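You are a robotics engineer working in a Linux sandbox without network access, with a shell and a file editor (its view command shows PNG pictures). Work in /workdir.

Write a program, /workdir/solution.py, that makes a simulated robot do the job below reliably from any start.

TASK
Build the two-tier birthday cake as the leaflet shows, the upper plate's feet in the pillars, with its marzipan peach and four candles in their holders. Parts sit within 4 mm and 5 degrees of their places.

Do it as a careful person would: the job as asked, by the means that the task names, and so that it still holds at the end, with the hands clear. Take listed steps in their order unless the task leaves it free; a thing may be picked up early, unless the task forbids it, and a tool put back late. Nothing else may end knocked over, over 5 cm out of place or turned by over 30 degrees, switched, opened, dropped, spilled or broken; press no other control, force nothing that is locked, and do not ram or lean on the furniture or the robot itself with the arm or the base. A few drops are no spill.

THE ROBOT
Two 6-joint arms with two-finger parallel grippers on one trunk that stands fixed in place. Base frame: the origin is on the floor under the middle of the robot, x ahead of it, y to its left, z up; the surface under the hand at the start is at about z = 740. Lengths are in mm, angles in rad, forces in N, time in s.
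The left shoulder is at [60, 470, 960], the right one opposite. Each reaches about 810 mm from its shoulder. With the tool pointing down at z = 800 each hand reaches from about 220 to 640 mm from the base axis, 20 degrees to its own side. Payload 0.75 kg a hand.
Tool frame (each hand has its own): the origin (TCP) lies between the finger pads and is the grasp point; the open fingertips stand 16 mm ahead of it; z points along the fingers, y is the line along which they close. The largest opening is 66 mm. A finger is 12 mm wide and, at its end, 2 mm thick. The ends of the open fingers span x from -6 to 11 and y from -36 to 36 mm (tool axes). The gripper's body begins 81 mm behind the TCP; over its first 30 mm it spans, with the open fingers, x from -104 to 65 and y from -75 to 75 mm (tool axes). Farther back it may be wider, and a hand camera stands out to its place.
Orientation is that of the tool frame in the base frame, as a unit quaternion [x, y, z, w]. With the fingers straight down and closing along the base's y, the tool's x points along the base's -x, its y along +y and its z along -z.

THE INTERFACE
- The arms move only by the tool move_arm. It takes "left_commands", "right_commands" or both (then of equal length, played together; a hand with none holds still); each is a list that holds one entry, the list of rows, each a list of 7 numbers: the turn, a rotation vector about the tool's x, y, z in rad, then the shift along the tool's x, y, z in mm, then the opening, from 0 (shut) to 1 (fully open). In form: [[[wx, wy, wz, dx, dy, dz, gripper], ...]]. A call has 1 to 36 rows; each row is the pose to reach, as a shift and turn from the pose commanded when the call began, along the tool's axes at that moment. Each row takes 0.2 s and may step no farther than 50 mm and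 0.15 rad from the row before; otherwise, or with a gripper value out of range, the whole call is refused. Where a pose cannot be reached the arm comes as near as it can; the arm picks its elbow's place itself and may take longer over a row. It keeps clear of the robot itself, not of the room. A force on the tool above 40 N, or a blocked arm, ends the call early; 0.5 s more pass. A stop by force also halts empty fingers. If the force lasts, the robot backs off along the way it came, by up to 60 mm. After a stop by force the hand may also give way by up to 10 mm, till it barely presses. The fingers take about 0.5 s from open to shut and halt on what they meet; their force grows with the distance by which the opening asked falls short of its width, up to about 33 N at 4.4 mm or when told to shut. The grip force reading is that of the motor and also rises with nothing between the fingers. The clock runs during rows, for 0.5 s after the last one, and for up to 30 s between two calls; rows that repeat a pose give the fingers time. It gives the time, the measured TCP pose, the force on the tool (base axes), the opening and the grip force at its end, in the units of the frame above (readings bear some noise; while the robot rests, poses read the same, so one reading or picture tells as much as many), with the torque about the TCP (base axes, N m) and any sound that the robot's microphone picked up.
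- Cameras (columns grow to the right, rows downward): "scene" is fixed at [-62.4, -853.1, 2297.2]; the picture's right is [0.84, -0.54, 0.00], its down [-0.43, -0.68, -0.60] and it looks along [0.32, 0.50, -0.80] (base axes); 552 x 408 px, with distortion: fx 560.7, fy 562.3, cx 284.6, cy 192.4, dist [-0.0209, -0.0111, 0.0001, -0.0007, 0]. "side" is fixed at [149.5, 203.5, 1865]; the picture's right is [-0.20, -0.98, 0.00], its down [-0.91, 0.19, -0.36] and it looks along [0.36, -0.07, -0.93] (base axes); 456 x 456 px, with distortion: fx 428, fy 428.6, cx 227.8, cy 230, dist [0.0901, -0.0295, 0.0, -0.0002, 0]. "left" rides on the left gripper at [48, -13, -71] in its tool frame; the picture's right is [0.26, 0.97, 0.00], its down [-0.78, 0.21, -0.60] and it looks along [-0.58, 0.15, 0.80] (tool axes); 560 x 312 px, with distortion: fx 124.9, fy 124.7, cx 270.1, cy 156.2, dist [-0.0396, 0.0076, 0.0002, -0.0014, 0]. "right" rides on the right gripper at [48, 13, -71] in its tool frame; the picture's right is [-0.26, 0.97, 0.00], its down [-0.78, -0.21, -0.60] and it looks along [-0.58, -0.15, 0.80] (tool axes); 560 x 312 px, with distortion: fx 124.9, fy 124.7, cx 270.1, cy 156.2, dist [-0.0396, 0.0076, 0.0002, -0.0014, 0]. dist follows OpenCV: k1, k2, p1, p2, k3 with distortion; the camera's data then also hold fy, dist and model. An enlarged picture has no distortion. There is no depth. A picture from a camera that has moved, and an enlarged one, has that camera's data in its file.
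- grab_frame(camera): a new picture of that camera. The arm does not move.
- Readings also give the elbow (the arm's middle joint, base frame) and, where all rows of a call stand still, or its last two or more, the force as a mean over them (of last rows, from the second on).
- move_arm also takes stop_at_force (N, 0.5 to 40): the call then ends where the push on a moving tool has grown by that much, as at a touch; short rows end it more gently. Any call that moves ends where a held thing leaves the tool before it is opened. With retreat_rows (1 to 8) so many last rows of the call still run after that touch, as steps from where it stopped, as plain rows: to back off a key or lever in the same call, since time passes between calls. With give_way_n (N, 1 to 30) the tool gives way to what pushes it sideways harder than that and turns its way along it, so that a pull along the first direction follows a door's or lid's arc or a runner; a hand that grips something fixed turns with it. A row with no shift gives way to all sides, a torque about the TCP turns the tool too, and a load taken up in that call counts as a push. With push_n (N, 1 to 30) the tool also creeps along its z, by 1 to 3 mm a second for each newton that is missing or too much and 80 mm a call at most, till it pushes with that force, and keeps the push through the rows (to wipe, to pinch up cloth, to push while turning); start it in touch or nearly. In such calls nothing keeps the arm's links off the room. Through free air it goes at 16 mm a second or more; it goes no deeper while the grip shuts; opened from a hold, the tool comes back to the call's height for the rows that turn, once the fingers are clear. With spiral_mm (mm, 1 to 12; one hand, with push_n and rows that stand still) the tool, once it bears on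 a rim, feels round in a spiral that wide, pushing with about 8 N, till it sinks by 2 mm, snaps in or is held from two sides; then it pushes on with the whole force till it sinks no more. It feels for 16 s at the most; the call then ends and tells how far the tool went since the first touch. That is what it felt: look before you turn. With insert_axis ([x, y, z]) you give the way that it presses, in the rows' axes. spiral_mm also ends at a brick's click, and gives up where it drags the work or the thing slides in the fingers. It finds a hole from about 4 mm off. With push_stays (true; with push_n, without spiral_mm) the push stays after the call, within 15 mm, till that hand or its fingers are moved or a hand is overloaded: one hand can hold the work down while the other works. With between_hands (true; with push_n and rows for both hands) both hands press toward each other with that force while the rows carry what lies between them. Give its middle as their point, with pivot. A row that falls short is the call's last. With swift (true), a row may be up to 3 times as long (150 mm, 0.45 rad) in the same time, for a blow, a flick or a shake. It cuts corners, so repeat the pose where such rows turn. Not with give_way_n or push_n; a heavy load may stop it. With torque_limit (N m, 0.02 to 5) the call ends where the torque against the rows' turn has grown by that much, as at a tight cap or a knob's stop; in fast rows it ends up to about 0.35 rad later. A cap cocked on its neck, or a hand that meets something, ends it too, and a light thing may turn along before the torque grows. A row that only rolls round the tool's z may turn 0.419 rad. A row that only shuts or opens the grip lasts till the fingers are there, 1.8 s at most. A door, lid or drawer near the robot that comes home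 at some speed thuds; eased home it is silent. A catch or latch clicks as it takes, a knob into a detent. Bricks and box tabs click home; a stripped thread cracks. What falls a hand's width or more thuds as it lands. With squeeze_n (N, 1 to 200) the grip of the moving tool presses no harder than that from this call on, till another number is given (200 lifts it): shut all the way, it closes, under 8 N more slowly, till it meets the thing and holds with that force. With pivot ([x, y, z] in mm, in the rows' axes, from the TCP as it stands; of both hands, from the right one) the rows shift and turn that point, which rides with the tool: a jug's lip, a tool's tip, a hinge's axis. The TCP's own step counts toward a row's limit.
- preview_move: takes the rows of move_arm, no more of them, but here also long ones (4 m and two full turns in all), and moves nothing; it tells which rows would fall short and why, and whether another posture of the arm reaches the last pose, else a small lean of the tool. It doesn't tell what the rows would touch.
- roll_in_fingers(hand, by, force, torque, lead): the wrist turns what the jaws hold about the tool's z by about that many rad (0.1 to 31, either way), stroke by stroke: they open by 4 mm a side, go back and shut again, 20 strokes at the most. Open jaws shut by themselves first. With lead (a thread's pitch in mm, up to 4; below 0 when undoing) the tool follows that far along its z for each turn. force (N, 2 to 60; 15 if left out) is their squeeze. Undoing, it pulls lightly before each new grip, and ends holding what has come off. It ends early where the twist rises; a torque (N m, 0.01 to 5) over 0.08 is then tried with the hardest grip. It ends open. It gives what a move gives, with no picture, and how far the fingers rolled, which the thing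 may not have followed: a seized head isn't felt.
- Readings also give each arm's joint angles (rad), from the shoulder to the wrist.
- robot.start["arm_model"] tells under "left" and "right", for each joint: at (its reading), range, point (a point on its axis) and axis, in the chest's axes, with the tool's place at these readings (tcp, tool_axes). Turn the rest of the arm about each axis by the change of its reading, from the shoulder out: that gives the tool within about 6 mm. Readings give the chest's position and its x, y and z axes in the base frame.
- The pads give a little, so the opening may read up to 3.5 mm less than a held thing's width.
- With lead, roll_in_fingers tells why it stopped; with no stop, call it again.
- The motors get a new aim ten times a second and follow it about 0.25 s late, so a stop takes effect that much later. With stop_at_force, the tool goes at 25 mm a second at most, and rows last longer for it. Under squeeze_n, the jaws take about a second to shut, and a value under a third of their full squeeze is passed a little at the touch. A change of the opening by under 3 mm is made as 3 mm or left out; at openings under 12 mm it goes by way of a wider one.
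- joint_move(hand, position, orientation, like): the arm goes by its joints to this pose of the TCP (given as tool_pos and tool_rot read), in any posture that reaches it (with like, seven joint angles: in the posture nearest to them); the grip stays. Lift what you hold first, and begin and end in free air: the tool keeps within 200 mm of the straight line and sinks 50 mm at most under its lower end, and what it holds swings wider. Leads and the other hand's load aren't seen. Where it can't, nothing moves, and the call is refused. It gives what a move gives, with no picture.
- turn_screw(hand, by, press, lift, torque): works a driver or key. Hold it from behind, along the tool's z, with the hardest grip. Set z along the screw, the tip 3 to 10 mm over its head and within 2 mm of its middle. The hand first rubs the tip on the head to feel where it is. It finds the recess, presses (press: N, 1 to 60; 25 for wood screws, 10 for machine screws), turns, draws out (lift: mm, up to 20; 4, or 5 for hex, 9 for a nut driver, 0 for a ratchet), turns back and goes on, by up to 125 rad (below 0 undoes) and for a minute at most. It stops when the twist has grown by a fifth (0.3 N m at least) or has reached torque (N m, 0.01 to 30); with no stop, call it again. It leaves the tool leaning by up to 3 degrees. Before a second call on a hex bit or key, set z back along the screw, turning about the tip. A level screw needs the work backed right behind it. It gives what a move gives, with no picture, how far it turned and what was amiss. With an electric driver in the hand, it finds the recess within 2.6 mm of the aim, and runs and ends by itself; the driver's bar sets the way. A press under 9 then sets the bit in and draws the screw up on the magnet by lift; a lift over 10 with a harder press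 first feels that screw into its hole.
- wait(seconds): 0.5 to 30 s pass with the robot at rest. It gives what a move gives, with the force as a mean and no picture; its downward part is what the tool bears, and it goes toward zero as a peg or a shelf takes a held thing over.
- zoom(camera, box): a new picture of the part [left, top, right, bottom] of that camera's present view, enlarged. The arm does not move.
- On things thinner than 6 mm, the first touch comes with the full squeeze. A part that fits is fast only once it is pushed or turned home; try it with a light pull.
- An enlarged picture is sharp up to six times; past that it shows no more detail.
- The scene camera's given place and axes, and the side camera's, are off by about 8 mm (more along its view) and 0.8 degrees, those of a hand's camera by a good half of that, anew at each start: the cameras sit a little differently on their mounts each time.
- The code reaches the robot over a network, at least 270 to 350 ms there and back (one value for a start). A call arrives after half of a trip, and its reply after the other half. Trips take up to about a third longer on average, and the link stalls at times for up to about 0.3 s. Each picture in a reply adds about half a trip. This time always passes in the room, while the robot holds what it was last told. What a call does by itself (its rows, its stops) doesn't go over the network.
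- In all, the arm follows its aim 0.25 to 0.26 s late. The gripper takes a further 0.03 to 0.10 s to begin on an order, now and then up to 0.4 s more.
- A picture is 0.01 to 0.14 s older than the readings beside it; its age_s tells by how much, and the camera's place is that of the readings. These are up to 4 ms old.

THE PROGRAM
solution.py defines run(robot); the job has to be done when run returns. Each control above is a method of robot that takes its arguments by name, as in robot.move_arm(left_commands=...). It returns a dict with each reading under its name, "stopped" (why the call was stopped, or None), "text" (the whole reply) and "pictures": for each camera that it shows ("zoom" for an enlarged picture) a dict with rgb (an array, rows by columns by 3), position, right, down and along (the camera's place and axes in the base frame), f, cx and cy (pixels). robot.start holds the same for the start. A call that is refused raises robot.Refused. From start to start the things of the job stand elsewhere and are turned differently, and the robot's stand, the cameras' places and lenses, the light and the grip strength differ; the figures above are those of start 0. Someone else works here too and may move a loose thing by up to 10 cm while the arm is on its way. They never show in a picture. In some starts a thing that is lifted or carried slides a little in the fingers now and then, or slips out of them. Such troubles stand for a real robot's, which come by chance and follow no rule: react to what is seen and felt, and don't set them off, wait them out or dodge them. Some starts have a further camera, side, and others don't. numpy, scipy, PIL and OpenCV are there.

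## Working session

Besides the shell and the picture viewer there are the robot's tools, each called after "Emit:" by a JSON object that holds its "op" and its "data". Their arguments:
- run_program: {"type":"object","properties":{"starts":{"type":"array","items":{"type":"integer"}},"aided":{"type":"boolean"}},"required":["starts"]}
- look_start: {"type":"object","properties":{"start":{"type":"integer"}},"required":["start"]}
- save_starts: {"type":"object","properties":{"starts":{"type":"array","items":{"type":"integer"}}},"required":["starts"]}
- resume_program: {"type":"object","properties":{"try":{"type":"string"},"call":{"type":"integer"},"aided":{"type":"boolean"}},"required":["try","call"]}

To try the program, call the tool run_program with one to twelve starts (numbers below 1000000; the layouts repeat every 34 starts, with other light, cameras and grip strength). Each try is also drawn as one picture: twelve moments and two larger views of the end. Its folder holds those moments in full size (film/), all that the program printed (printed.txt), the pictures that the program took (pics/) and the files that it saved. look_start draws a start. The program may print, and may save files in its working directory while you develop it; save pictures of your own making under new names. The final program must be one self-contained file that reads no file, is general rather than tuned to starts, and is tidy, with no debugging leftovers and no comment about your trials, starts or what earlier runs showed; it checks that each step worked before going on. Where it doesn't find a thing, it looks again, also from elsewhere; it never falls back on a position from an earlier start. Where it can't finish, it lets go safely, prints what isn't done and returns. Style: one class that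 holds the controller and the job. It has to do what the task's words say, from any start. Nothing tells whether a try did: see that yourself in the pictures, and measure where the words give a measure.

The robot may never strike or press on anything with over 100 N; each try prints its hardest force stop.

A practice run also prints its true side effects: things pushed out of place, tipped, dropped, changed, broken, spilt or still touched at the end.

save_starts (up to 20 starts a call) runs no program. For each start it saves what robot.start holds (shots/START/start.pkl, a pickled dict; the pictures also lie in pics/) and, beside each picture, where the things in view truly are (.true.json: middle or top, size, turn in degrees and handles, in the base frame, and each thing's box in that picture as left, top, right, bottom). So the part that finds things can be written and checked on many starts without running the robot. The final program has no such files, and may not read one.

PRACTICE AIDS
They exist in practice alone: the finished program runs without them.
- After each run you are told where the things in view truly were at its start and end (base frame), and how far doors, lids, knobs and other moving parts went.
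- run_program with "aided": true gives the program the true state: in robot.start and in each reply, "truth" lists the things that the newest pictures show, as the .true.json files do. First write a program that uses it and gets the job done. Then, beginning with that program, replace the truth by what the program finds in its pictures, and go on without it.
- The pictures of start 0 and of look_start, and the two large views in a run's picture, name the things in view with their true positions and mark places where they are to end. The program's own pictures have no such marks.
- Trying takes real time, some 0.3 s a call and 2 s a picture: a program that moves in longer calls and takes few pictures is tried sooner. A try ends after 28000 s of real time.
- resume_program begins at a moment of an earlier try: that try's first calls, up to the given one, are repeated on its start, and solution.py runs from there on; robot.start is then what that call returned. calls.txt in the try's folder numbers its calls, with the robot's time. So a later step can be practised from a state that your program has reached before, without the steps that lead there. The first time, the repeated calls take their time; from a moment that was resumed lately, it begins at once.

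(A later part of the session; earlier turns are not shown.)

```bash
cd /workdir && ls && wc -l src/*
```

```text
__pycache__
base.py
build.py
cake.py
cal1.py
cal2.pkl
cal2.py
cal3.py
cal4.py
dev.py
ed.py
kin.py
mont.py
off.py
pics
runs
shots
show.py
sim.py
solution.py
src
start0
summ.py
summ.txt
t1.py
t2.py
truth.py
v.png
v1.png
  214 src/10_geometry.py
  116 src/20_vision.py
   98 src/25_outline.py
  105 src/30_solids.py
   96 src/35_things.py
  198 src/40_motion.py
  100 src/50_survey.py
  927 total
```

```bash
cd /workdir && cat src/10_geometry.py src/20_vision.py
```

```text
"""Builds the two-tier birthday cake of the leaflet.

Lengths are in mm and angles in rad. Poses are 4 x 4 matrices in the base frame.
"""
import itertools
from types import SimpleNamespace as Record

import cv2
import numpy as np
from scipy import ndimage
from scipy.optimize import least_squares
from scipy.sparse.csgraph import dijkstra
from scipy.spatial.transform import Rotation

UP = np.array([0.0, 0.0, 1.0])
TABLE = 740.0

# The arms. The third of the seven joint readings is a dummy.
JOINTS = [0, 1, 3, 4, 5, 6]
UPPER_ARM, FOREARM, HAND, ELBOW_BEND = 305.85, 300.0, 199.7, 0.196
FINGERTIP, PAD_MIDDLE, WIDEST = 15.3, 3.3, 66.0
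LEVERS = np.array([600.0, 600.0, 450.0, 200.0, 220.0, 120.0])  # how far a turn of each joint moves the hand
AMPLE = 25.0  # more room than this is not reckoned
FRICTION = np.array([3.2, 20.0, 7.5, 4.0, 5.0, 4.0]) / 1000
SCATTER = np.array([0.7, 0.7, 1.2, 2.0, 2.0, 2.5]) / 1000
SOFTNESS = np.array([0.0, 47.5, 19.0, 45.0, 45.0, 0.0]) / 1e6
# Expected size of an arm's errors: joint offsets, sag, shift and tilt of its foot, camera mount.
ARM_SPREAD = np.r_[0.01, 0.01, 0.01, 0.04, 0.05, 0.07, 0.01, 0.01, [8.0] * 3, 0.004, 0.004, [7.0] * 3, [0.007] * 3]


def ring(radius, count, first=0.0, height=0.0):
    """Points spaced evenly on a level circle."""
    angle = first + 2 * np.pi * np.arange(count) / count
    return np.c_[radius * np.cos(angle), radius * np.sin(angle), np.full(count, height)]


# Things that are known by the holes in their top; the origin of each is the middle of that top.
HOLES = {
    "large cake": Record(points=ring(60, 4, np.pi / 4), radius=7.7, top=822.0, size=75),
    "small cake": Record(points=np.vstack([ring(31, 4), np.zeros(3)]), radius=3.9, top=833.0, size=45),
}


# ---------------------------------------------------------------- geometry

def norm(v):
    return np.sqrt(np.einsum("...i,...i", v, v))


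def unit(v):
    v = np.asarray(v, float)
    return v / np.maximum(norm(v), 1e-12)[..., None]


def turn(axis, angle):
    """Rotation matrices about the x, y or z axis (0, 1, 2)."""
    i, j = (axis + 1) % 3, (axis + 2) % 3
    matrix = np.zeros(np.shape(angle) + (3, 3))
    matrix[..., axis, axis] = 1
    matrix[..., i, i] = matrix[..., j, j] = np.cos(angle)
    matrix[..., j, i] = np.sin(angle)
    matrix[..., i, j] = -np.sin(angle)
    return matrix


def spin(vector):
    return cv2.Rodrigues(np.asarray(vector, float))[0]


def spin_of(matrix):
    return Rotation.from_matrix(matrix).as_rotvec()


def swing(a, b):
    """The smallest rotation that takes direction a to direction b."""
    axis = np.cross(a, b)
    return spin(unit(axis if norm(axis) > 1e-9 else across(a)[0]) * angle_between(a, b))


def angle_between(a, b):
    return np.arctan2(norm(np.cross(a, b)), np.sum(np.multiply(a, b), axis=-1))


def across(axis):
    """Two unit vectors that are square to the axis and to each other."""
    first = unit(np.cross(UP if abs(axis[2]) < 0.95 else [0.0, 1.0, 0.0], axis))
    return np.array([first, np.cross(axis, first)])


def pose(rotation, position):
    matrix = np.zeros(np.broadcast_shapes(np.shape(rotation)[:-2], np.shape(position)[:-1]) + (4, 4))
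    matrix[..., :3, :3], matrix[..., :3, 3], matrix[..., 3, 3] = rotation, position, 1
    return matrix


def shifted(frame, shift):
    return pose(frame[..., :3, :3], frame[..., :3, 3] + shift)


def nudged(frame, change):
    """The frame shifted by change[:3] and turned about its origin by change[3:]."""
    return pose(spin(change[3:]) @ frame[:3, :3], frame[:3, 3] + change[:3])


def backed(tool, distance):
    """The tool pose drawn back along the fingers."""
    return shifted(tool, -distance * tool[..., :3, 2])


def outward(frame, points):
    """Points of a frame in the frame around it."""
    points = np.asarray(points, float)
    if points.ndim == 1:
        return frame[..., :3, :3] @ points + frame[..., :3, 3]
    return points @ np.swapaxes(frame[..., :3, :3], -1, -2) + frame[..., None, :3, 3]


def inward(frame, points):
    """Points of the surrounding frame in the given one."""
    return (np.asarray(points, float) - frame[:3, 3]) @ frame[:3, :3]


def difference(goal, frame):
    """Shift and turn that lead from the frame to the goal."""
    return np.r_[goal[:3, 3] - frame[:3, 3], spin_of(goal[:3, :3] @ frame[:3, :3].T)]


def attitude(heading, slope, roll=0.0):
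    """Tool axes for fingers that point along the heading and down by the slope."""
    return turn(2, heading) @ turn(1, np.pi / 2 + slope) @ turn(2, roll)


def upright(direction):
    """Axes whose z has that direction."""
    return turn(2, bearing(direction)) @ turn(1, np.arccos(np.clip(direction[..., 2], -1, 1)))


def wrap(angle, period=2 * np.pi):
    return (angle + period / 2) % period - period / 2


def bearing(vector):
    return np.arctan2(vector[..., 1], vector[..., 0])


def grid(*values):
    """Every combination of the values, as one flat array for each."""
    return [axis.ravel() for axis in np.meshgrid(*values, indexing="ij")]


# ---------------------------------------------------------------- arm kinematics

def links(arm, q):
    """Elbow, wrist and tool pose of the ideal arm."""
    waist = turn(2, arm.side * q[..., 0])
    elbow = arm.shoulder + UPPER_ARM * (waist @ turn(1, q[..., 1] + ELBOW_BEND))[..., 2]
    forearm = waist @ turn(1, q[..., 1] + q[..., 2])
    wrist = elbow + FOREARM * forearm[..., 2]
    axes = forearm @ turn(2, arm.side * q[..., 3]) @ turn(1, q[..., 4]) @ turn(2, arm.side * q[..., 5])
    return elbow, wrist, pose(axes, wrist + HAND * axes[..., 2])


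def joint_error(arm, q, errors):
    """How far the links stand from their motors: fixed offsets and sag under their own weight."""
    elbow, wrist, tool = links(arm, q)
    near = norm((elbow - arm.shoulder)[..., :2])
    far = norm(((wrist + tool[..., :3, 3]) / 2 - arm.shoulder)[..., :2])
    error = np.zeros_like(q) + errors[:6]
    error[..., 1] += errors[6] * ((far + 0.6 * near) / 600 - 1)
    error[..., 2] += errors[7] * ((far - near) / 350 - 1)
    return error


def droop(arm, q):
    """How far a command has to lie from the motor angles q for the soft joints to carry the arm."""
    _, wrist, tool = links(arm, q + np.vstack([np.zeros(6), 1e-3 * np.eye(6)]))
    height = (wrist[:, 2] + tool[:, 2, 3]) / 2
    return SOFTNESS * (height[1:] - height[0]) / 1e-3


def footing(arm, errors):
    tilt = spin([errors[11], errors[12], 0])
    return pose(tilt, arm.shoulder - tilt @ arm.shoulder + errors[8:11])


def tool_pose(arm, q, errors=None):
    """Where the tool truly is at the motor angles q."""
    errors = arm.errors if errors is None else errors
    return footing(arm, errors) @ links(arm, q + joint_error(arm, q, errors))[2]


def posture(arm, tool, bend=1):
    """Motor angles for a true pose of the tool, the wrist bent down (1) or up (-1); NaN where out of reach."""
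    tool = np.linalg.inv(footing(arm, arm.errors)) @ tool
    wrist = tool[..., :3, 3] - HAND * tool[..., :3, 2] - arm.shoulder
    fold = (norm(wrist) ** 2 - UPPER_ARM ** 2 - FOREARM ** 2) / (2 * UPPER_ARM * FOREARM)
    fold = np.where(np.abs(fold) < 1, np.arccos(np.clip(fold, -1, 1)), np.nan)
    lean = (np.arctan2(norm(wrist[..., :2]), wrist[..., 2])
            - np.arctan2(FOREARM * np.sin(fold), UPPER_ARM + FOREARM * np.cos(fold)))
    rest = np.swapaxes(turn(2, bearing(wrist)) @ turn(1, lean + fold), -1, -2) @ tool[..., :3, :3]
    q = np.stack([arm.side * bearing(wrist), lean - ELBOW_BEND, fold + ELBOW_BEND,
                  arm.side * np.arctan2(bend * rest[..., 1, 2], bend * rest[..., 0, 2]),
                  bend * np.arccos(np.clip(rest[..., 2, 2], -1, 1)),
                  arm.side * np.arctan2(bend * rest[..., 2, 1], -bend * rest[..., 2, 0])], axis=-1)
    return q - joint_error(arm, q, arm.errors)


def ease(arm, q):
    """How far a posture is from the joints' ends, a straight elbow and a straight wrist; below 0 is too near."""
    room = np.minimum(q - arm.lowest, arm.highest - q).min(axis=-1) - 0.07
    room = np.minimum(room, np.minimum(q[..., 2] - 0.45, np.abs(q[..., 4]) - 0.2))
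    return np.nan_to_num(room, nan=-1.0)


# ---------------------------------------------------------------- pictures

def stated_pose(picture):
    axes = np.array([picture["right"], picture["down"], picture["along"]]).T
    return pose(Rotation.from_matrix(axes).as_matrix(), picture["position"])


def as_view(camera, picture, frame):
    rgb = cv2.GaussianBlur(picture["rgb"].astype(np.float32), (0, 0), 0.7)
    return Record(camera=camera, pose=frame, rgb=rgb, logs=np.log(rgb + 12),
                  focal=np.array([picture["f"], picture.get("fy", picture["f"])]),
                  centre=np.array([picture["cx"], picture["cy"]]))


def project(view, points, frame=None):
    """Pixels of points; frame stands in for the view's own pose."""
    local = inward(view.pose if frame is None else frame, points)
    return local[..., :2] / np.maximum(local[..., 2:], 1.0) * view.focal + view.centre


def rays(view, pixels):
    """Directions in which the pixels look."""
    flat = (np.asarray(pixels, float) - view.centre) / view.focal
    return unit(np.concatenate([flat, np.ones_like(flat[..., :1])], axis=-1)) @ view.pose[:3, :3].T


def on_plane(view, pixels, origin, normal=UP):
    """Where the pixels' rays meet a plane."""
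    eye, along = view.pose[:3, 3], rays(view, pixels)
    return eye + along * (np.dot(origin - eye, normal) / (along @ normal))[..., None]


def scale_at(view, point):
    """Pixels per mm at a point."""
    return view.focal[0] / max(inward(view.pose, point)[2], 10.0)


def in_picture(view, pixels, margin=0):
    size = np.array(view.rgb.shape[1::-1])
    return np.all((pixels >= margin) & (pixels <= size - 1 - margin), axis=-1)


def sample(image, pixels):
    return ndimage.map_coordinates(image, [pixels[..., 1], pixels[..., 0]], order=1, mode="nearest")


def fit_circle(points):
    """Centre, radius and misfit of the circle through most of the points."""
    keep = np.ones(len(points), bool)
    for _ in range(3):
        terms = np.linalg.lstsq(np.c_[2 * points[keep], np.ones(keep.sum())],
                                np.sum(points[keep] ** 2, axis=1), rcond=None)[0]
        distance = norm(points - terms[:2])
        miss = np.abs(distance - np.median(distance))
        keep = miss <= 3 * np.median(miss) + 1e-6
    return terms[:2], np.median(distance), np.percentile(miss, 75)


def find_holes(view, plane, radius):
    """Pixels of the middles of dark round holes of that radius in a plane of icing or wood."""
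    light = view.rgb.sum(axis=2) + 1
    width = int(np.clip(4 * radius * scale_at(view, plane[:3, 3]), 9, 151)) | 1
    dark = light < 0.6 * cv2.morphologyEx(light, cv2.MORPH_CLOSE, np.ones((width, width), np.uint8))
    _, _, stats, middles = cv2.connectedComponentsWithStats(dark.astype(np.uint8))
    small = (stats[:, 4] >= 5) & (stats[:, 2:4].max(axis=1) < width)
    spokes, steps = ring(1.0, 36), radius * np.linspace(1.7, 0.3, 57)
    found = []
    for pixel in middles[small]:
        middle = inward(plane, on_plane(view, pixel, plane[:3, 3], plane[:3, 2]))
        around = project(view, outward(plane, middle + 1.55 * radius * spokes))
        if not in_picture(view, around).all():
            continue
        red, green, blue = view.rgb[tuple(np.round(around).astype(int).T[::-1])].T
        if np.mean((red > 0.95 * green) & (red > 1.1 * blue) & (red > 60)) < 0.85:
            continue
        for _ in range(2):
            level = sample(light, project(view, outward(plane, middle + steps[None, :, None] * spokes[:, None])))
            level /= level[:, :10].mean(axis=1, keepdims=True)
            edge = middle + steps[np.argmax(level < 0.86, axis=1), None] * spokes
            middle[:2], size, misfit = fit_circle(edge[:, :2])
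        if 0.72 < size / radius < 1.28 and misfit < 0.1 * radius:
            found.append(project(view, outward(plane, middle)))
    return np.reshape(found, (-1, 2))


def match_pattern(seen, pattern, least, tolerance):
    """Ways to lay a flat pattern on points in a plane: (pose, pattern indices, point indices), the fullest only."""
    matches = []
    for a, b in itertools.combinations(range(len(seen)), 2):
        for i, j in itertools.permutations(range(len(pattern)), 2):
            span, model = seen[b] - seen[a], pattern[j] - pattern[i]
            if abs(norm(span) - norm(model)) > tolerance:
                continue
            axes = turn(2, bearing(span) - bearing(model))
            frame = pose(axes, (seen[a] + seen[b] - axes @ (pattern[i] + pattern[j])) / 2)
            gaps = norm(outward(frame, pattern)[:, None] - seen)
            hit = np.flatnonzero(gaps.min(axis=1) < tolerance)
            if len(hit) >= least:
                matches.append((frame, hit, gaps.argmin(axis=1)[hit]))
    most = max((len(match[1]) for match in matches), default=0)
    return [match for match in matches if len(match[1]) == most]


def sight(view, name, guess, least=4, slack=0.06):
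    """The holes of a thing in a view, matched in the way that is nearest to its guessed pose; or None."""
    model = HOLES[name]
    pixels = find_holes(view, guess, model.radius)
    seen = inward(guess, on_plane(view, pixels, guess[:3, 3], guess[:3, 2]))
    nearest = np.argsort(norm(seen))[:12]
    matches = match_pattern(seen[nearest], model.points, least, slack * model.size)
    if not matches:
        return None
    frame, index, order = min(matches, key=lambda match: norm(outward(match[0], model.points) - model.points).sum())
    return Record(view=view, name=name, index=index, pixels=pixels[nearest][order], pose=guess @ frame)
```

```bash
cd /workdir && cat src/25_outline.py src/30_solids.py src/35_things.py
```

```text
# ---------------------------------------------------------------- outlines
# An outline is a table of points. Each row holds a place on an axis, the radius and phase round that axis as the
# camera sees it, whether the piece is a ball, a fixed normal (for straight edges) and the paint within.

GREEN, BLUE, RED, WARM, LIGHT, DARK, WHITE = range(7)


def trace(paint, places, radius=0.0, phase=0.0, ball=False, normal=(0, 0, 0)):
    columns = np.broadcast_arrays(*np.transpose(places), radius, phase, ball, *normal, paint)
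    return np.stack(columns, axis=1).astype(float)


def flanks(paint, heights, radii, count):
    """Both sides of a cylinder or cone."""
    places = np.repeat(np.linspace(*heights, count), 2)[:, None] * UP
    return trace(paint, places, np.repeat(np.linspace(*radii, count), 2), np.tile([0, np.pi], count))


def rim(paint, place, radius, count, half=0, ball=False):
    """A circle round the axis; half is 1 or -1 for the part that bounds the upper or lower end of a solid."""
    phase = (np.arange(count) + 0.5) / count * np.pi * (half or 2)
    return trace(paint, place * UP if np.isscalar(place) else place, radius, phase, ball)


def border(paint, corners, spacing):
    """Straight, level edges that lead anticlockwise through the corners."""
    return np.vstack([trace(paint, np.linspace(a, b, int(norm(b - a) / spacing) + 2)[1:-1],
                            normal=np.cross(unit(b - a), UP))
                      for a, b in zip(np.array(corners[:-1], float), np.array(corners[1:], float))])


def shade(paint, logs):
    """How well logarithmic colours go with a paint, from 0 to 1."""
    red, green, blue = logs[..., 0], logs[..., 1], logs[..., 2]
    if paint == GREEN:
        return np.clip((green - np.maximum(red, blue) - 0.08) / 0.25, 0, 1)
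    if paint == BLUE:
        return np.clip((np.minimum(blue - red, 3 * (blue - green) + 0.3) - 0.2) / 0.25, 0, 1)
    if paint == RED:
        return np.clip((red - green - 0.35) / 0.3, 0, 1)
    return np.clip((red - blue - 0.25) / 0.3, 0, 1)


def contrast(paint, inner, outer):
    """How well the colours on both sides of an edge go with a thing of that paint, up to 1."""
    if paint == WHITE:
        step = inner - outer
        return np.tanh((np.abs(step[..., 2]) + np.abs(step[..., 2] - step[..., 0])) ** 2 / 0.1)
    if paint in (LIGHT, DARK):
        return np.tanh((inner - outer)[..., 0] / (0.3 if paint == LIGHT else -0.2))
    return shade(paint, inner) - shade(paint, outer)


def agreement(shape, view, frames, width):
    """For each pose, the share of the outline that the view shows within that width."""
    eye = np.einsum("nji,nj->ni", frames[:, :3, :3], view.pose[:3, 3] - frames[:, :3, 3])
    sight_line = unit(shape[:, :3] - eye[:, None])
    away, steep = unit(sight_line * [1, 1, 0]), sight_line[..., 2:]
    level = np.sqrt(1 - steep ** 2)
    aside, upward = away[..., [1, 0, 2]] * [-1, 1, 0], level * UP - steep * away
    radius, ball, paints = shape[:, 3:4], shape[:, 5:6] > 0, shape[:, 9]
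    cos, sin = np.cos(shape[:, 4:5]), np.sin(shape[:, 4:5])
    points = shape[:, :3] + radius * (cos * aside + sin * np.where(ball, upward, -np.sign(steep) * away))
    normals = np.where(radius > 0, np.where(ball, 1, np.abs(steep) + 1e-3) * cos * aside + sin * upward, shape[:, 6:9])
    weights = np.where((np.abs(sin) < 1e-6) & (radius > 0), level, norm(normals)[..., None])[..., 0]
    normals = unit(normals)
    depth = np.where(radius > 0, np.minimum(width, 0.8 * radius), width)
    inner, outer = (cv2.remap(view.logs, project(view, outward(frames, side)).astype(np.float32), None,
                              cv2.INTER_LINEAR, borderMode=cv2.BORDER_REPLICATE)
                    for side in (points - depth * normals, points + width * normals))
    return sum(np.sum(weights[:, paints == paint] * contrast(paint, inner[:, paints == paint], outer[:, paints == paint]),
                      axis=1) for paint in set(paints)) / len(shape)


def scatter(frames, spread, random, pivot=0.0):
    """The poses, each shifted and turned at random; the turn is about the point at the pivot's height."""
    change = random.normal(size=(len(frames), 6)) * spread
    axes = Rotation.from_rotvec(change[:, 3:]).as_matrix() @ frames[:, :3, :3]
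    return pose(axes, frames[:, :3, 3] + change[:, :3] + pivot * (frames[:, :3, 2] - axes[:, :, 2]))


def fit_outline(shape, views, frames, spread, pivot=0.0, finest=0.5):
    """The pose, grown from the given ones, in which the outline agrees best with the views; and how well with each."""
    random = np.random.default_rng(len(views))
    frames = np.reshape(frames, (-1, 4, 4))
    for scale in np.geomspace(1, 0.015, 16):
        if len(frames) < 100:
            count = int(150 + 500 * scale)
            sizes = scale * np.multiply(spread, random.uniform(0.3, 1.3, (count, 1)))
            frames = np.concatenate([frames, scatter(random.choice(frames, count), sizes, random, pivot)])
        width = max(0.7 * scale * spread[0], finest)
        shares = np.array([agreement(shape, view, frames, max(width, 1.5 / scale_at(view, frames[0, :3, 3])))
                           for view in views])
        best = np.argsort(-shares.sum(axis=0))[:int(5 + 25 * scale)]
        frames = frames[best]
    return frames[0], shares[:, best[0]]


# ---------------------------------------------------------------- solids

def box(x, y, z):
    return Record(pose=pose(np.eye(3), np.mean([x, y, z], axis=1)), half=np.ptp([x, y, z], axis=1) / 2)


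def drum(radius, z):
    return Record(pose=pose(np.eye(3), np.mean(z) * UP), half=np.array([radius, np.ptp(z) / 2]))


def placed(frame, solids):
    return [Record(pose=frame @ solid.pose, half=solid.half) for solid in solids]


def distance_from(solid, points):
    local = np.abs(inward(solid.pose, points))
    if len(solid.half) == 2:
        local = np.stack([np.hypot(local[..., 0], local[..., 1]), local[..., 2]], axis=-1)
    beyond = local - solid.half
    return norm(np.maximum(beyond, 0)) + np.minimum(beyond.max(axis=-1), 0)


def finger_points(gap):
    """Points on the fingers, in the tool frame."""
    z, along_x, along_y, side = grid([FINGERTIP, 11, 6, 0, -7, -15, -24, -36, -52, -66], [0, 0.5, 1], [0, 1], [-1, 1])
    low = np.interp(z, [-60, -52, FINGERTIP], [-20, -27, -1.7])
    high = np.interp(z, [-60, -52, -36, FINGERTIP], [20, 28, 19, 8.3])
    thickness = np.where(along_y, np.minimum(1.2 + 0.46 * (FINGERTIP - z), 27.5), 0.087 * (FINGERTIP - z))
    return np.c_[low + along_x * (high - low), side * (gap / 2 + thickness), z]


def hand_points(gap):
    """Points on the fingers, their rail, the two camera housings and the wrist."""
    housing = [[x, y, z] for x, z in ((-100, -96), (-114, -120), (-75, -140), (-60, -115), (-80, -105), (-38, -95))
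               for y in (-25, 0, 25)]
    return np.vstack([finger_points(gap), housing,
                      np.transpose(grid([-20, 20], np.linspace(-76, 76, 9), [-73, -103])),
                      np.transpose(grid([42, 63], [-21, 0, 21], [-71, -92])),
                      np.transpose(grid([-35, 35], [-30, 0, 30], [-135, -165, -200, -230]))])


def arm_solids(arm, q, gap):
    """The arm as an obstacle to the other one."""
    elbow, wrist, _ = links(arm, q)
    tips, roots = gap / 2 + 10, gap / 2 + 28
    hand = [box((-10, 13), (-tips, tips), (-10, FINGERTIP)), box((-27, 28), (-roots, roots), (-73, -15)),
            box((-25, 25), (-76, 76), (-103, -70)), box((-114, 63), (-25, 25), (-140, -71)),
            box((-35, 35), (-30, 30), (-230, -100))]
    forearm = pose(upright(unit(wrist - elbow)), elbow)
    return placed(tool_pose(arm, q), hand) + placed(forearm, [drum(40, (0, FOREARM))])


def clearance(arm, q, gap, solids, load=None):
    """For each posture, how far the arm and its load stay from the solids and the hand from its own forearm."""
    elbow, wrist, _ = links(arm, q)
    tools = tool_pose(arm, q)
    points = hand_points(gap)
    radii = 0.04 * (FINGERTIP - points[:, 2])
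    if load is not None:
        points, radii = np.vstack([points, load[:, :3]]), np.r_[radii, load[:, 3]]
    forearm = wrist[:, None] + np.linspace(0, 1, 7)[:, None] * (elbow - wrist)[:, None]
    wings = outward(tools, [[-114, 0, -120], [-75, 0, -140], [0, 76, -103], [0, -76, -103]])
    room = np.minimum(norm(wings[:, :, None] - forearm[:, None, 1:]).min(axis=(1, 2)) - 45, AMPLE)
    groups = [(outward(tools, points[part]), radii[part]) for part in (points[:, 2] > -60, points[:, 2] <= -60)]
    for cloud, sizes in groups + [(forearm, 36.0)]:
        middle = cloud.mean(axis=1)
        extent = np.max(norm(cloud[:1] - middle[:1, None]) + sizes, initial=0)
        for solid in solids:
            near = distance_from(solid, middle) - extent < np.where(room > -4, room, -np.inf)
            room[near] = np.minimum(room[near], (distance_from(solid, cloud[near]) - sizes).min(axis=1))
    return room


def route(arm, start, goal, room_at, random):
    """Postures that lead from start to goal in straight joint moves with room to spare; None if none is found."""
    ends = room_at(np.array([start, goal]))

    def clear(q):
        spare = [end - 2 + 0.1 * norm((q - fixed) * LEVERS) for end, fixed in zip(ends, (start, goal))]
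        return room_at(q) >= np.minimum(np.minimum(*spare), AMPLE - 5)

    for wander in (0.15, 0.3, 0.6):
        nodes = start + np.clip(random.uniform(-0.5, 1.5, (120, 1)), 0, 1) * (goal - start)
        nodes += wander * random.uniform(0.1, 1, (120, 1)) * (random.normal(size=(120, 6)) - [0, 1.5, 0.5, 0, 0, 0])
        nodes = np.clip(nodes, arm.lowest + 0.1, arm.highest - 0.1)
        nodes = np.vstack([start, goal, nodes[clear(nodes)]])
        lengths = norm((nodes[:, None] - nodes) * LEVERS) + 50
        tried = set()
        for _ in range(150):
            before = dijkstra(lengths, indices=1, return_predecessors=True)[1]
            if before[0] < 0:
                break
            path = [0]
            while path[-1] != 1:
                path.append(before[path[-1]])
            for a, b in set(zip(path, path[1:])) - tried:
                tried.add((a, b))
                if not clear(np.linspace(nodes[a], nodes[b], int(lengths[a, b] / 12))).all():
                    lengths[a, b] = lengths[b, a] = 0
                    break
            else:
                return nodes[path]
    return None


# ---------------------------------------------------------------- the things of the job
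# Cakes and blocks have their origin in the middle of their top, the leaflet in the middle of its lower edge, and a
# part on its axis at the height where it rests in its seat.

FEET = ring(60, 4, np.pi / 4)
LEAFLET_LEAN = pose(turn(1, 0.45), np.zeros(3))
SOLIDS = {
    "table": [box((-500, 1500), (-1500, 1500), (-200, 0))],
    "stand": [box((-500, 180), (-1500, 1500), (0, 95)), box((-500, 130), (-1500, 1500), (0, 200))],
    "unknown": [box((200, 1500), (-1500, 1500), (0, 150)), box((680, 1500), (-1500, 150), (0, 300)),
                box((-500, 1500), (620, 1500), (0, 900))],
    "room": [box((385, 900), (-1500, 1500), (-200, 900)), box((-900, 900), (590, 900), (-200, 900))],
    "large cake": [drum(116, (-82, -69)), drum(96, (-82, 1))],
    "small cake": [drum(48, (-45, 0)), drum(73, (-49, -44))],
    "riser": [drum(42, (0, 8)), drum(29, (0, 44))],
    "pillar block": [box((-50, 50), (-50, 50), (-40, 0))],
    "candle block": [box((-115, 115), (-45, 45), (-26, 0))],
    "leaflet": placed(LEAFLET_LEAN, [box((0, 150), (-215, 215), (0, 300))]),
    "pillar": [drum(10.5, (0, 50)), drum(6, (-64, 0))],
    "peach": [drum(13, (0, 26)), drum(2.3, (-18, 0))],
    "holder": [drum(8, (0, 13)), drum(2.3, (-18, 0))],
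    "candle": [drum(3, (0, 64))],
}

SPIKE = [((-17.5, -14.5), (1.0, 2.1), 3), ((-13, -2), (2.3, 2.3), 7)]
SQUARE = np.array([[1, 1, 0], [-1, 1, 0], [-1, -1, 0], [1, -1, 0], [1, 1, 0]])
OUTLINES = {
    "large cake": np.vstack([rim(WARM, 0.0, 92, 16, 1), rim(WARM, -66.0, 92, 16, -1)]),
    "small cake": np.vstack([rim(WARM, 0.0, 45, 16, 1), rim(WARM, -42.0, 45, 16, -1)]),
    "pillar block": np.vstack([border(paint, SQUARE * 50, 12) for paint in (WARM, LIGHT)]),
    "candle block": np.vstack([border(paint, SQUARE * [115, 45, 0], 18) for paint in (WARM, LIGHT)]),
    "leaflet": border(LIGHT, [[0, 210, 0], [0, -210, 0]], 15),
    "pillar": np.vstack([flanks(WHITE, (-63, -58), (3.4, 5.6), 2), flanks(WHITE, (-55, -3), (6, 6), 14),
                         flanks(WHITE, (1, 4), (10.5, 10.5), 2), flanks(WHITE, (10, 36), (8, 8), 6),
                         flanks(WHITE, (43, 49), (10.5, 10.5), 3), rim(WHITE, -64.0, 3, 3, -1),
                         rim(WHITE, 0.0, 10.5, 8, -1), rim(WHITE, 50.0, 10.5, 12), rim(DARK, 50.0, 6.3, 12)]),
    "peach": np.vstack([flanks(WHITE, *piece) for piece in SPIKE]
                       + [rim(WHITE, -18.0, 0.8, 2, -1), rim(RED, 12.5, 13.0, 32, ball=True),
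                          flanks(GREEN, (26.5, 29), (1.5, 1.7), 3), rim(GREEN, 29.5, 1.7, 4, 1)]),
    "holder": np.vstack([flanks(GREEN, *piece) for piece in SPIKE]
                        + [rim(GREEN, -18.0, 0.8, 2, -1), flanks(GREEN, (1, 9.5), (7.5, 7.5), 6),
                           rim(GREEN, 0.0, 7.5, 12, -1), rim(GREEN, 13.0, 8.4, 12, 1)]),
    "candle": np.vstack([flanks(BLUE, (2, 58), (3, 3), 18), rim(BLUE, 0.0, 3, 6, -1), rim(BLUE, 60.0, 3, 6, 1)]),
}

# middle and girth: height and radius of the part's body; ends: its lowest and highest point; rest: tilt and height of
# its middle when it lies on the table; seats: its places on its cake; drop: how far above its seat it is let go;
# grips: height and width of a place to hold it, and how far the fingers reach past its axis; force: the squeeze in N.
PARTS = {
    "pillar": Record(paint=WHITE, middle=28.0, girth=8.0, ends=(-64, 50), rest=(np.pi / 2, 10.5), cake="large cake",
                     seats=FEET, drop=32.0, grips=[(28.0, 16.0, 8.0)], force=200),
    "peach": Record(paint=RED, middle=12.5, girth=13.0, ends=(-18, 26), rest=(1.25, 13.0), cake="small cake",
                    seats=np.zeros((1, 3)), drop=7.0, grips=[(12.5, 26.0, 8.0)], force=4),
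    "holder": Record(paint=GREEN, middle=6.5, girth=7.5, ends=(-18, 13), rest=(np.pi / 2, 7.5), cake="small cake",
                     seats=ring(31, 4), drop=7.0, grips=[(6.5, 15.0, 5.0), (-8.0, 4.6, 3.5)], force=200),
    "candle": Record(paint=BLUE, middle=40.0, girth=3.0, ends=(0, 60), rest=(np.pi / 2, 3.0), cake="small cake",
                     seats=ring(31, 4, height=3.0), drop=3.0, grips=[(44.0, 6.0, 6.0)], force=200),
}
HEADINGS = np.radians(np.arange(-180, 180, 6.0))


def grasps(kind, lying):
    """The ways to hold a part. For each: the tool poses in the part's frame at all headings, the width between the
    fingers and a liking."""
    model = PARTS[kind]
    index, slope, roll = grid(range(len(model.grips)), np.radians(np.arange(-85, 86, 10.0)), [0, np.pi])
    height, width, bite = np.array(model.grips)[index].T
    bite = np.minimum(bite, model.rest[1] + 0.3) if lying else bite
    depth = np.clip((bite - 5 * np.abs(np.sin(slope))) / np.cos(slope), 0, 7)
    pads = np.c_[np.full(len(index), PAD_MIDDLE), np.zeros(len(index)), FINGERTIP - depth]
    axes = attitude(HEADINGS, slope[:, None], roll[:, None])
    tools = pose(axes, height[:, None, None] * UP - np.einsum("nmij,nj->nmi", axes, pads))
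    return Record(tools=tools, width=width, by_head=index == 0,
                  liking=-0.3 * index - 0.04 * roll - 0.15 * np.abs(slope - 0.5))


def beads(kind):
    """A part as a row of balls: place and radius of each."""
    return np.array([[0, 0, solid.pose[2, 3] + offset, solid.half[0]] for solid in SOLIDS[kind]
                     for offset in np.linspace(-1, 1, 5) * max(solid.half[1] - solid.half[0], 0)])


def middle_of(part):
    return outward(part.pose, PARTS[part.kind].middle * UP)


def stain(view, paint):
    """How well each pixel goes with a paint, from 0 to 1."""
    if paint != WHITE:
        return shade(paint, view.logs)
    width = int(35 * scale_at(view, on_plane(view, view.centre, TABLE * UP))) | 1
    ridge = cv2.morphologyEx(view.logs[..., 2], cv2.MORPH_TOPHAT, np.ones((width, width), np.uint8))
    return np.clip(ridge / 0.5, 0, 1)
```

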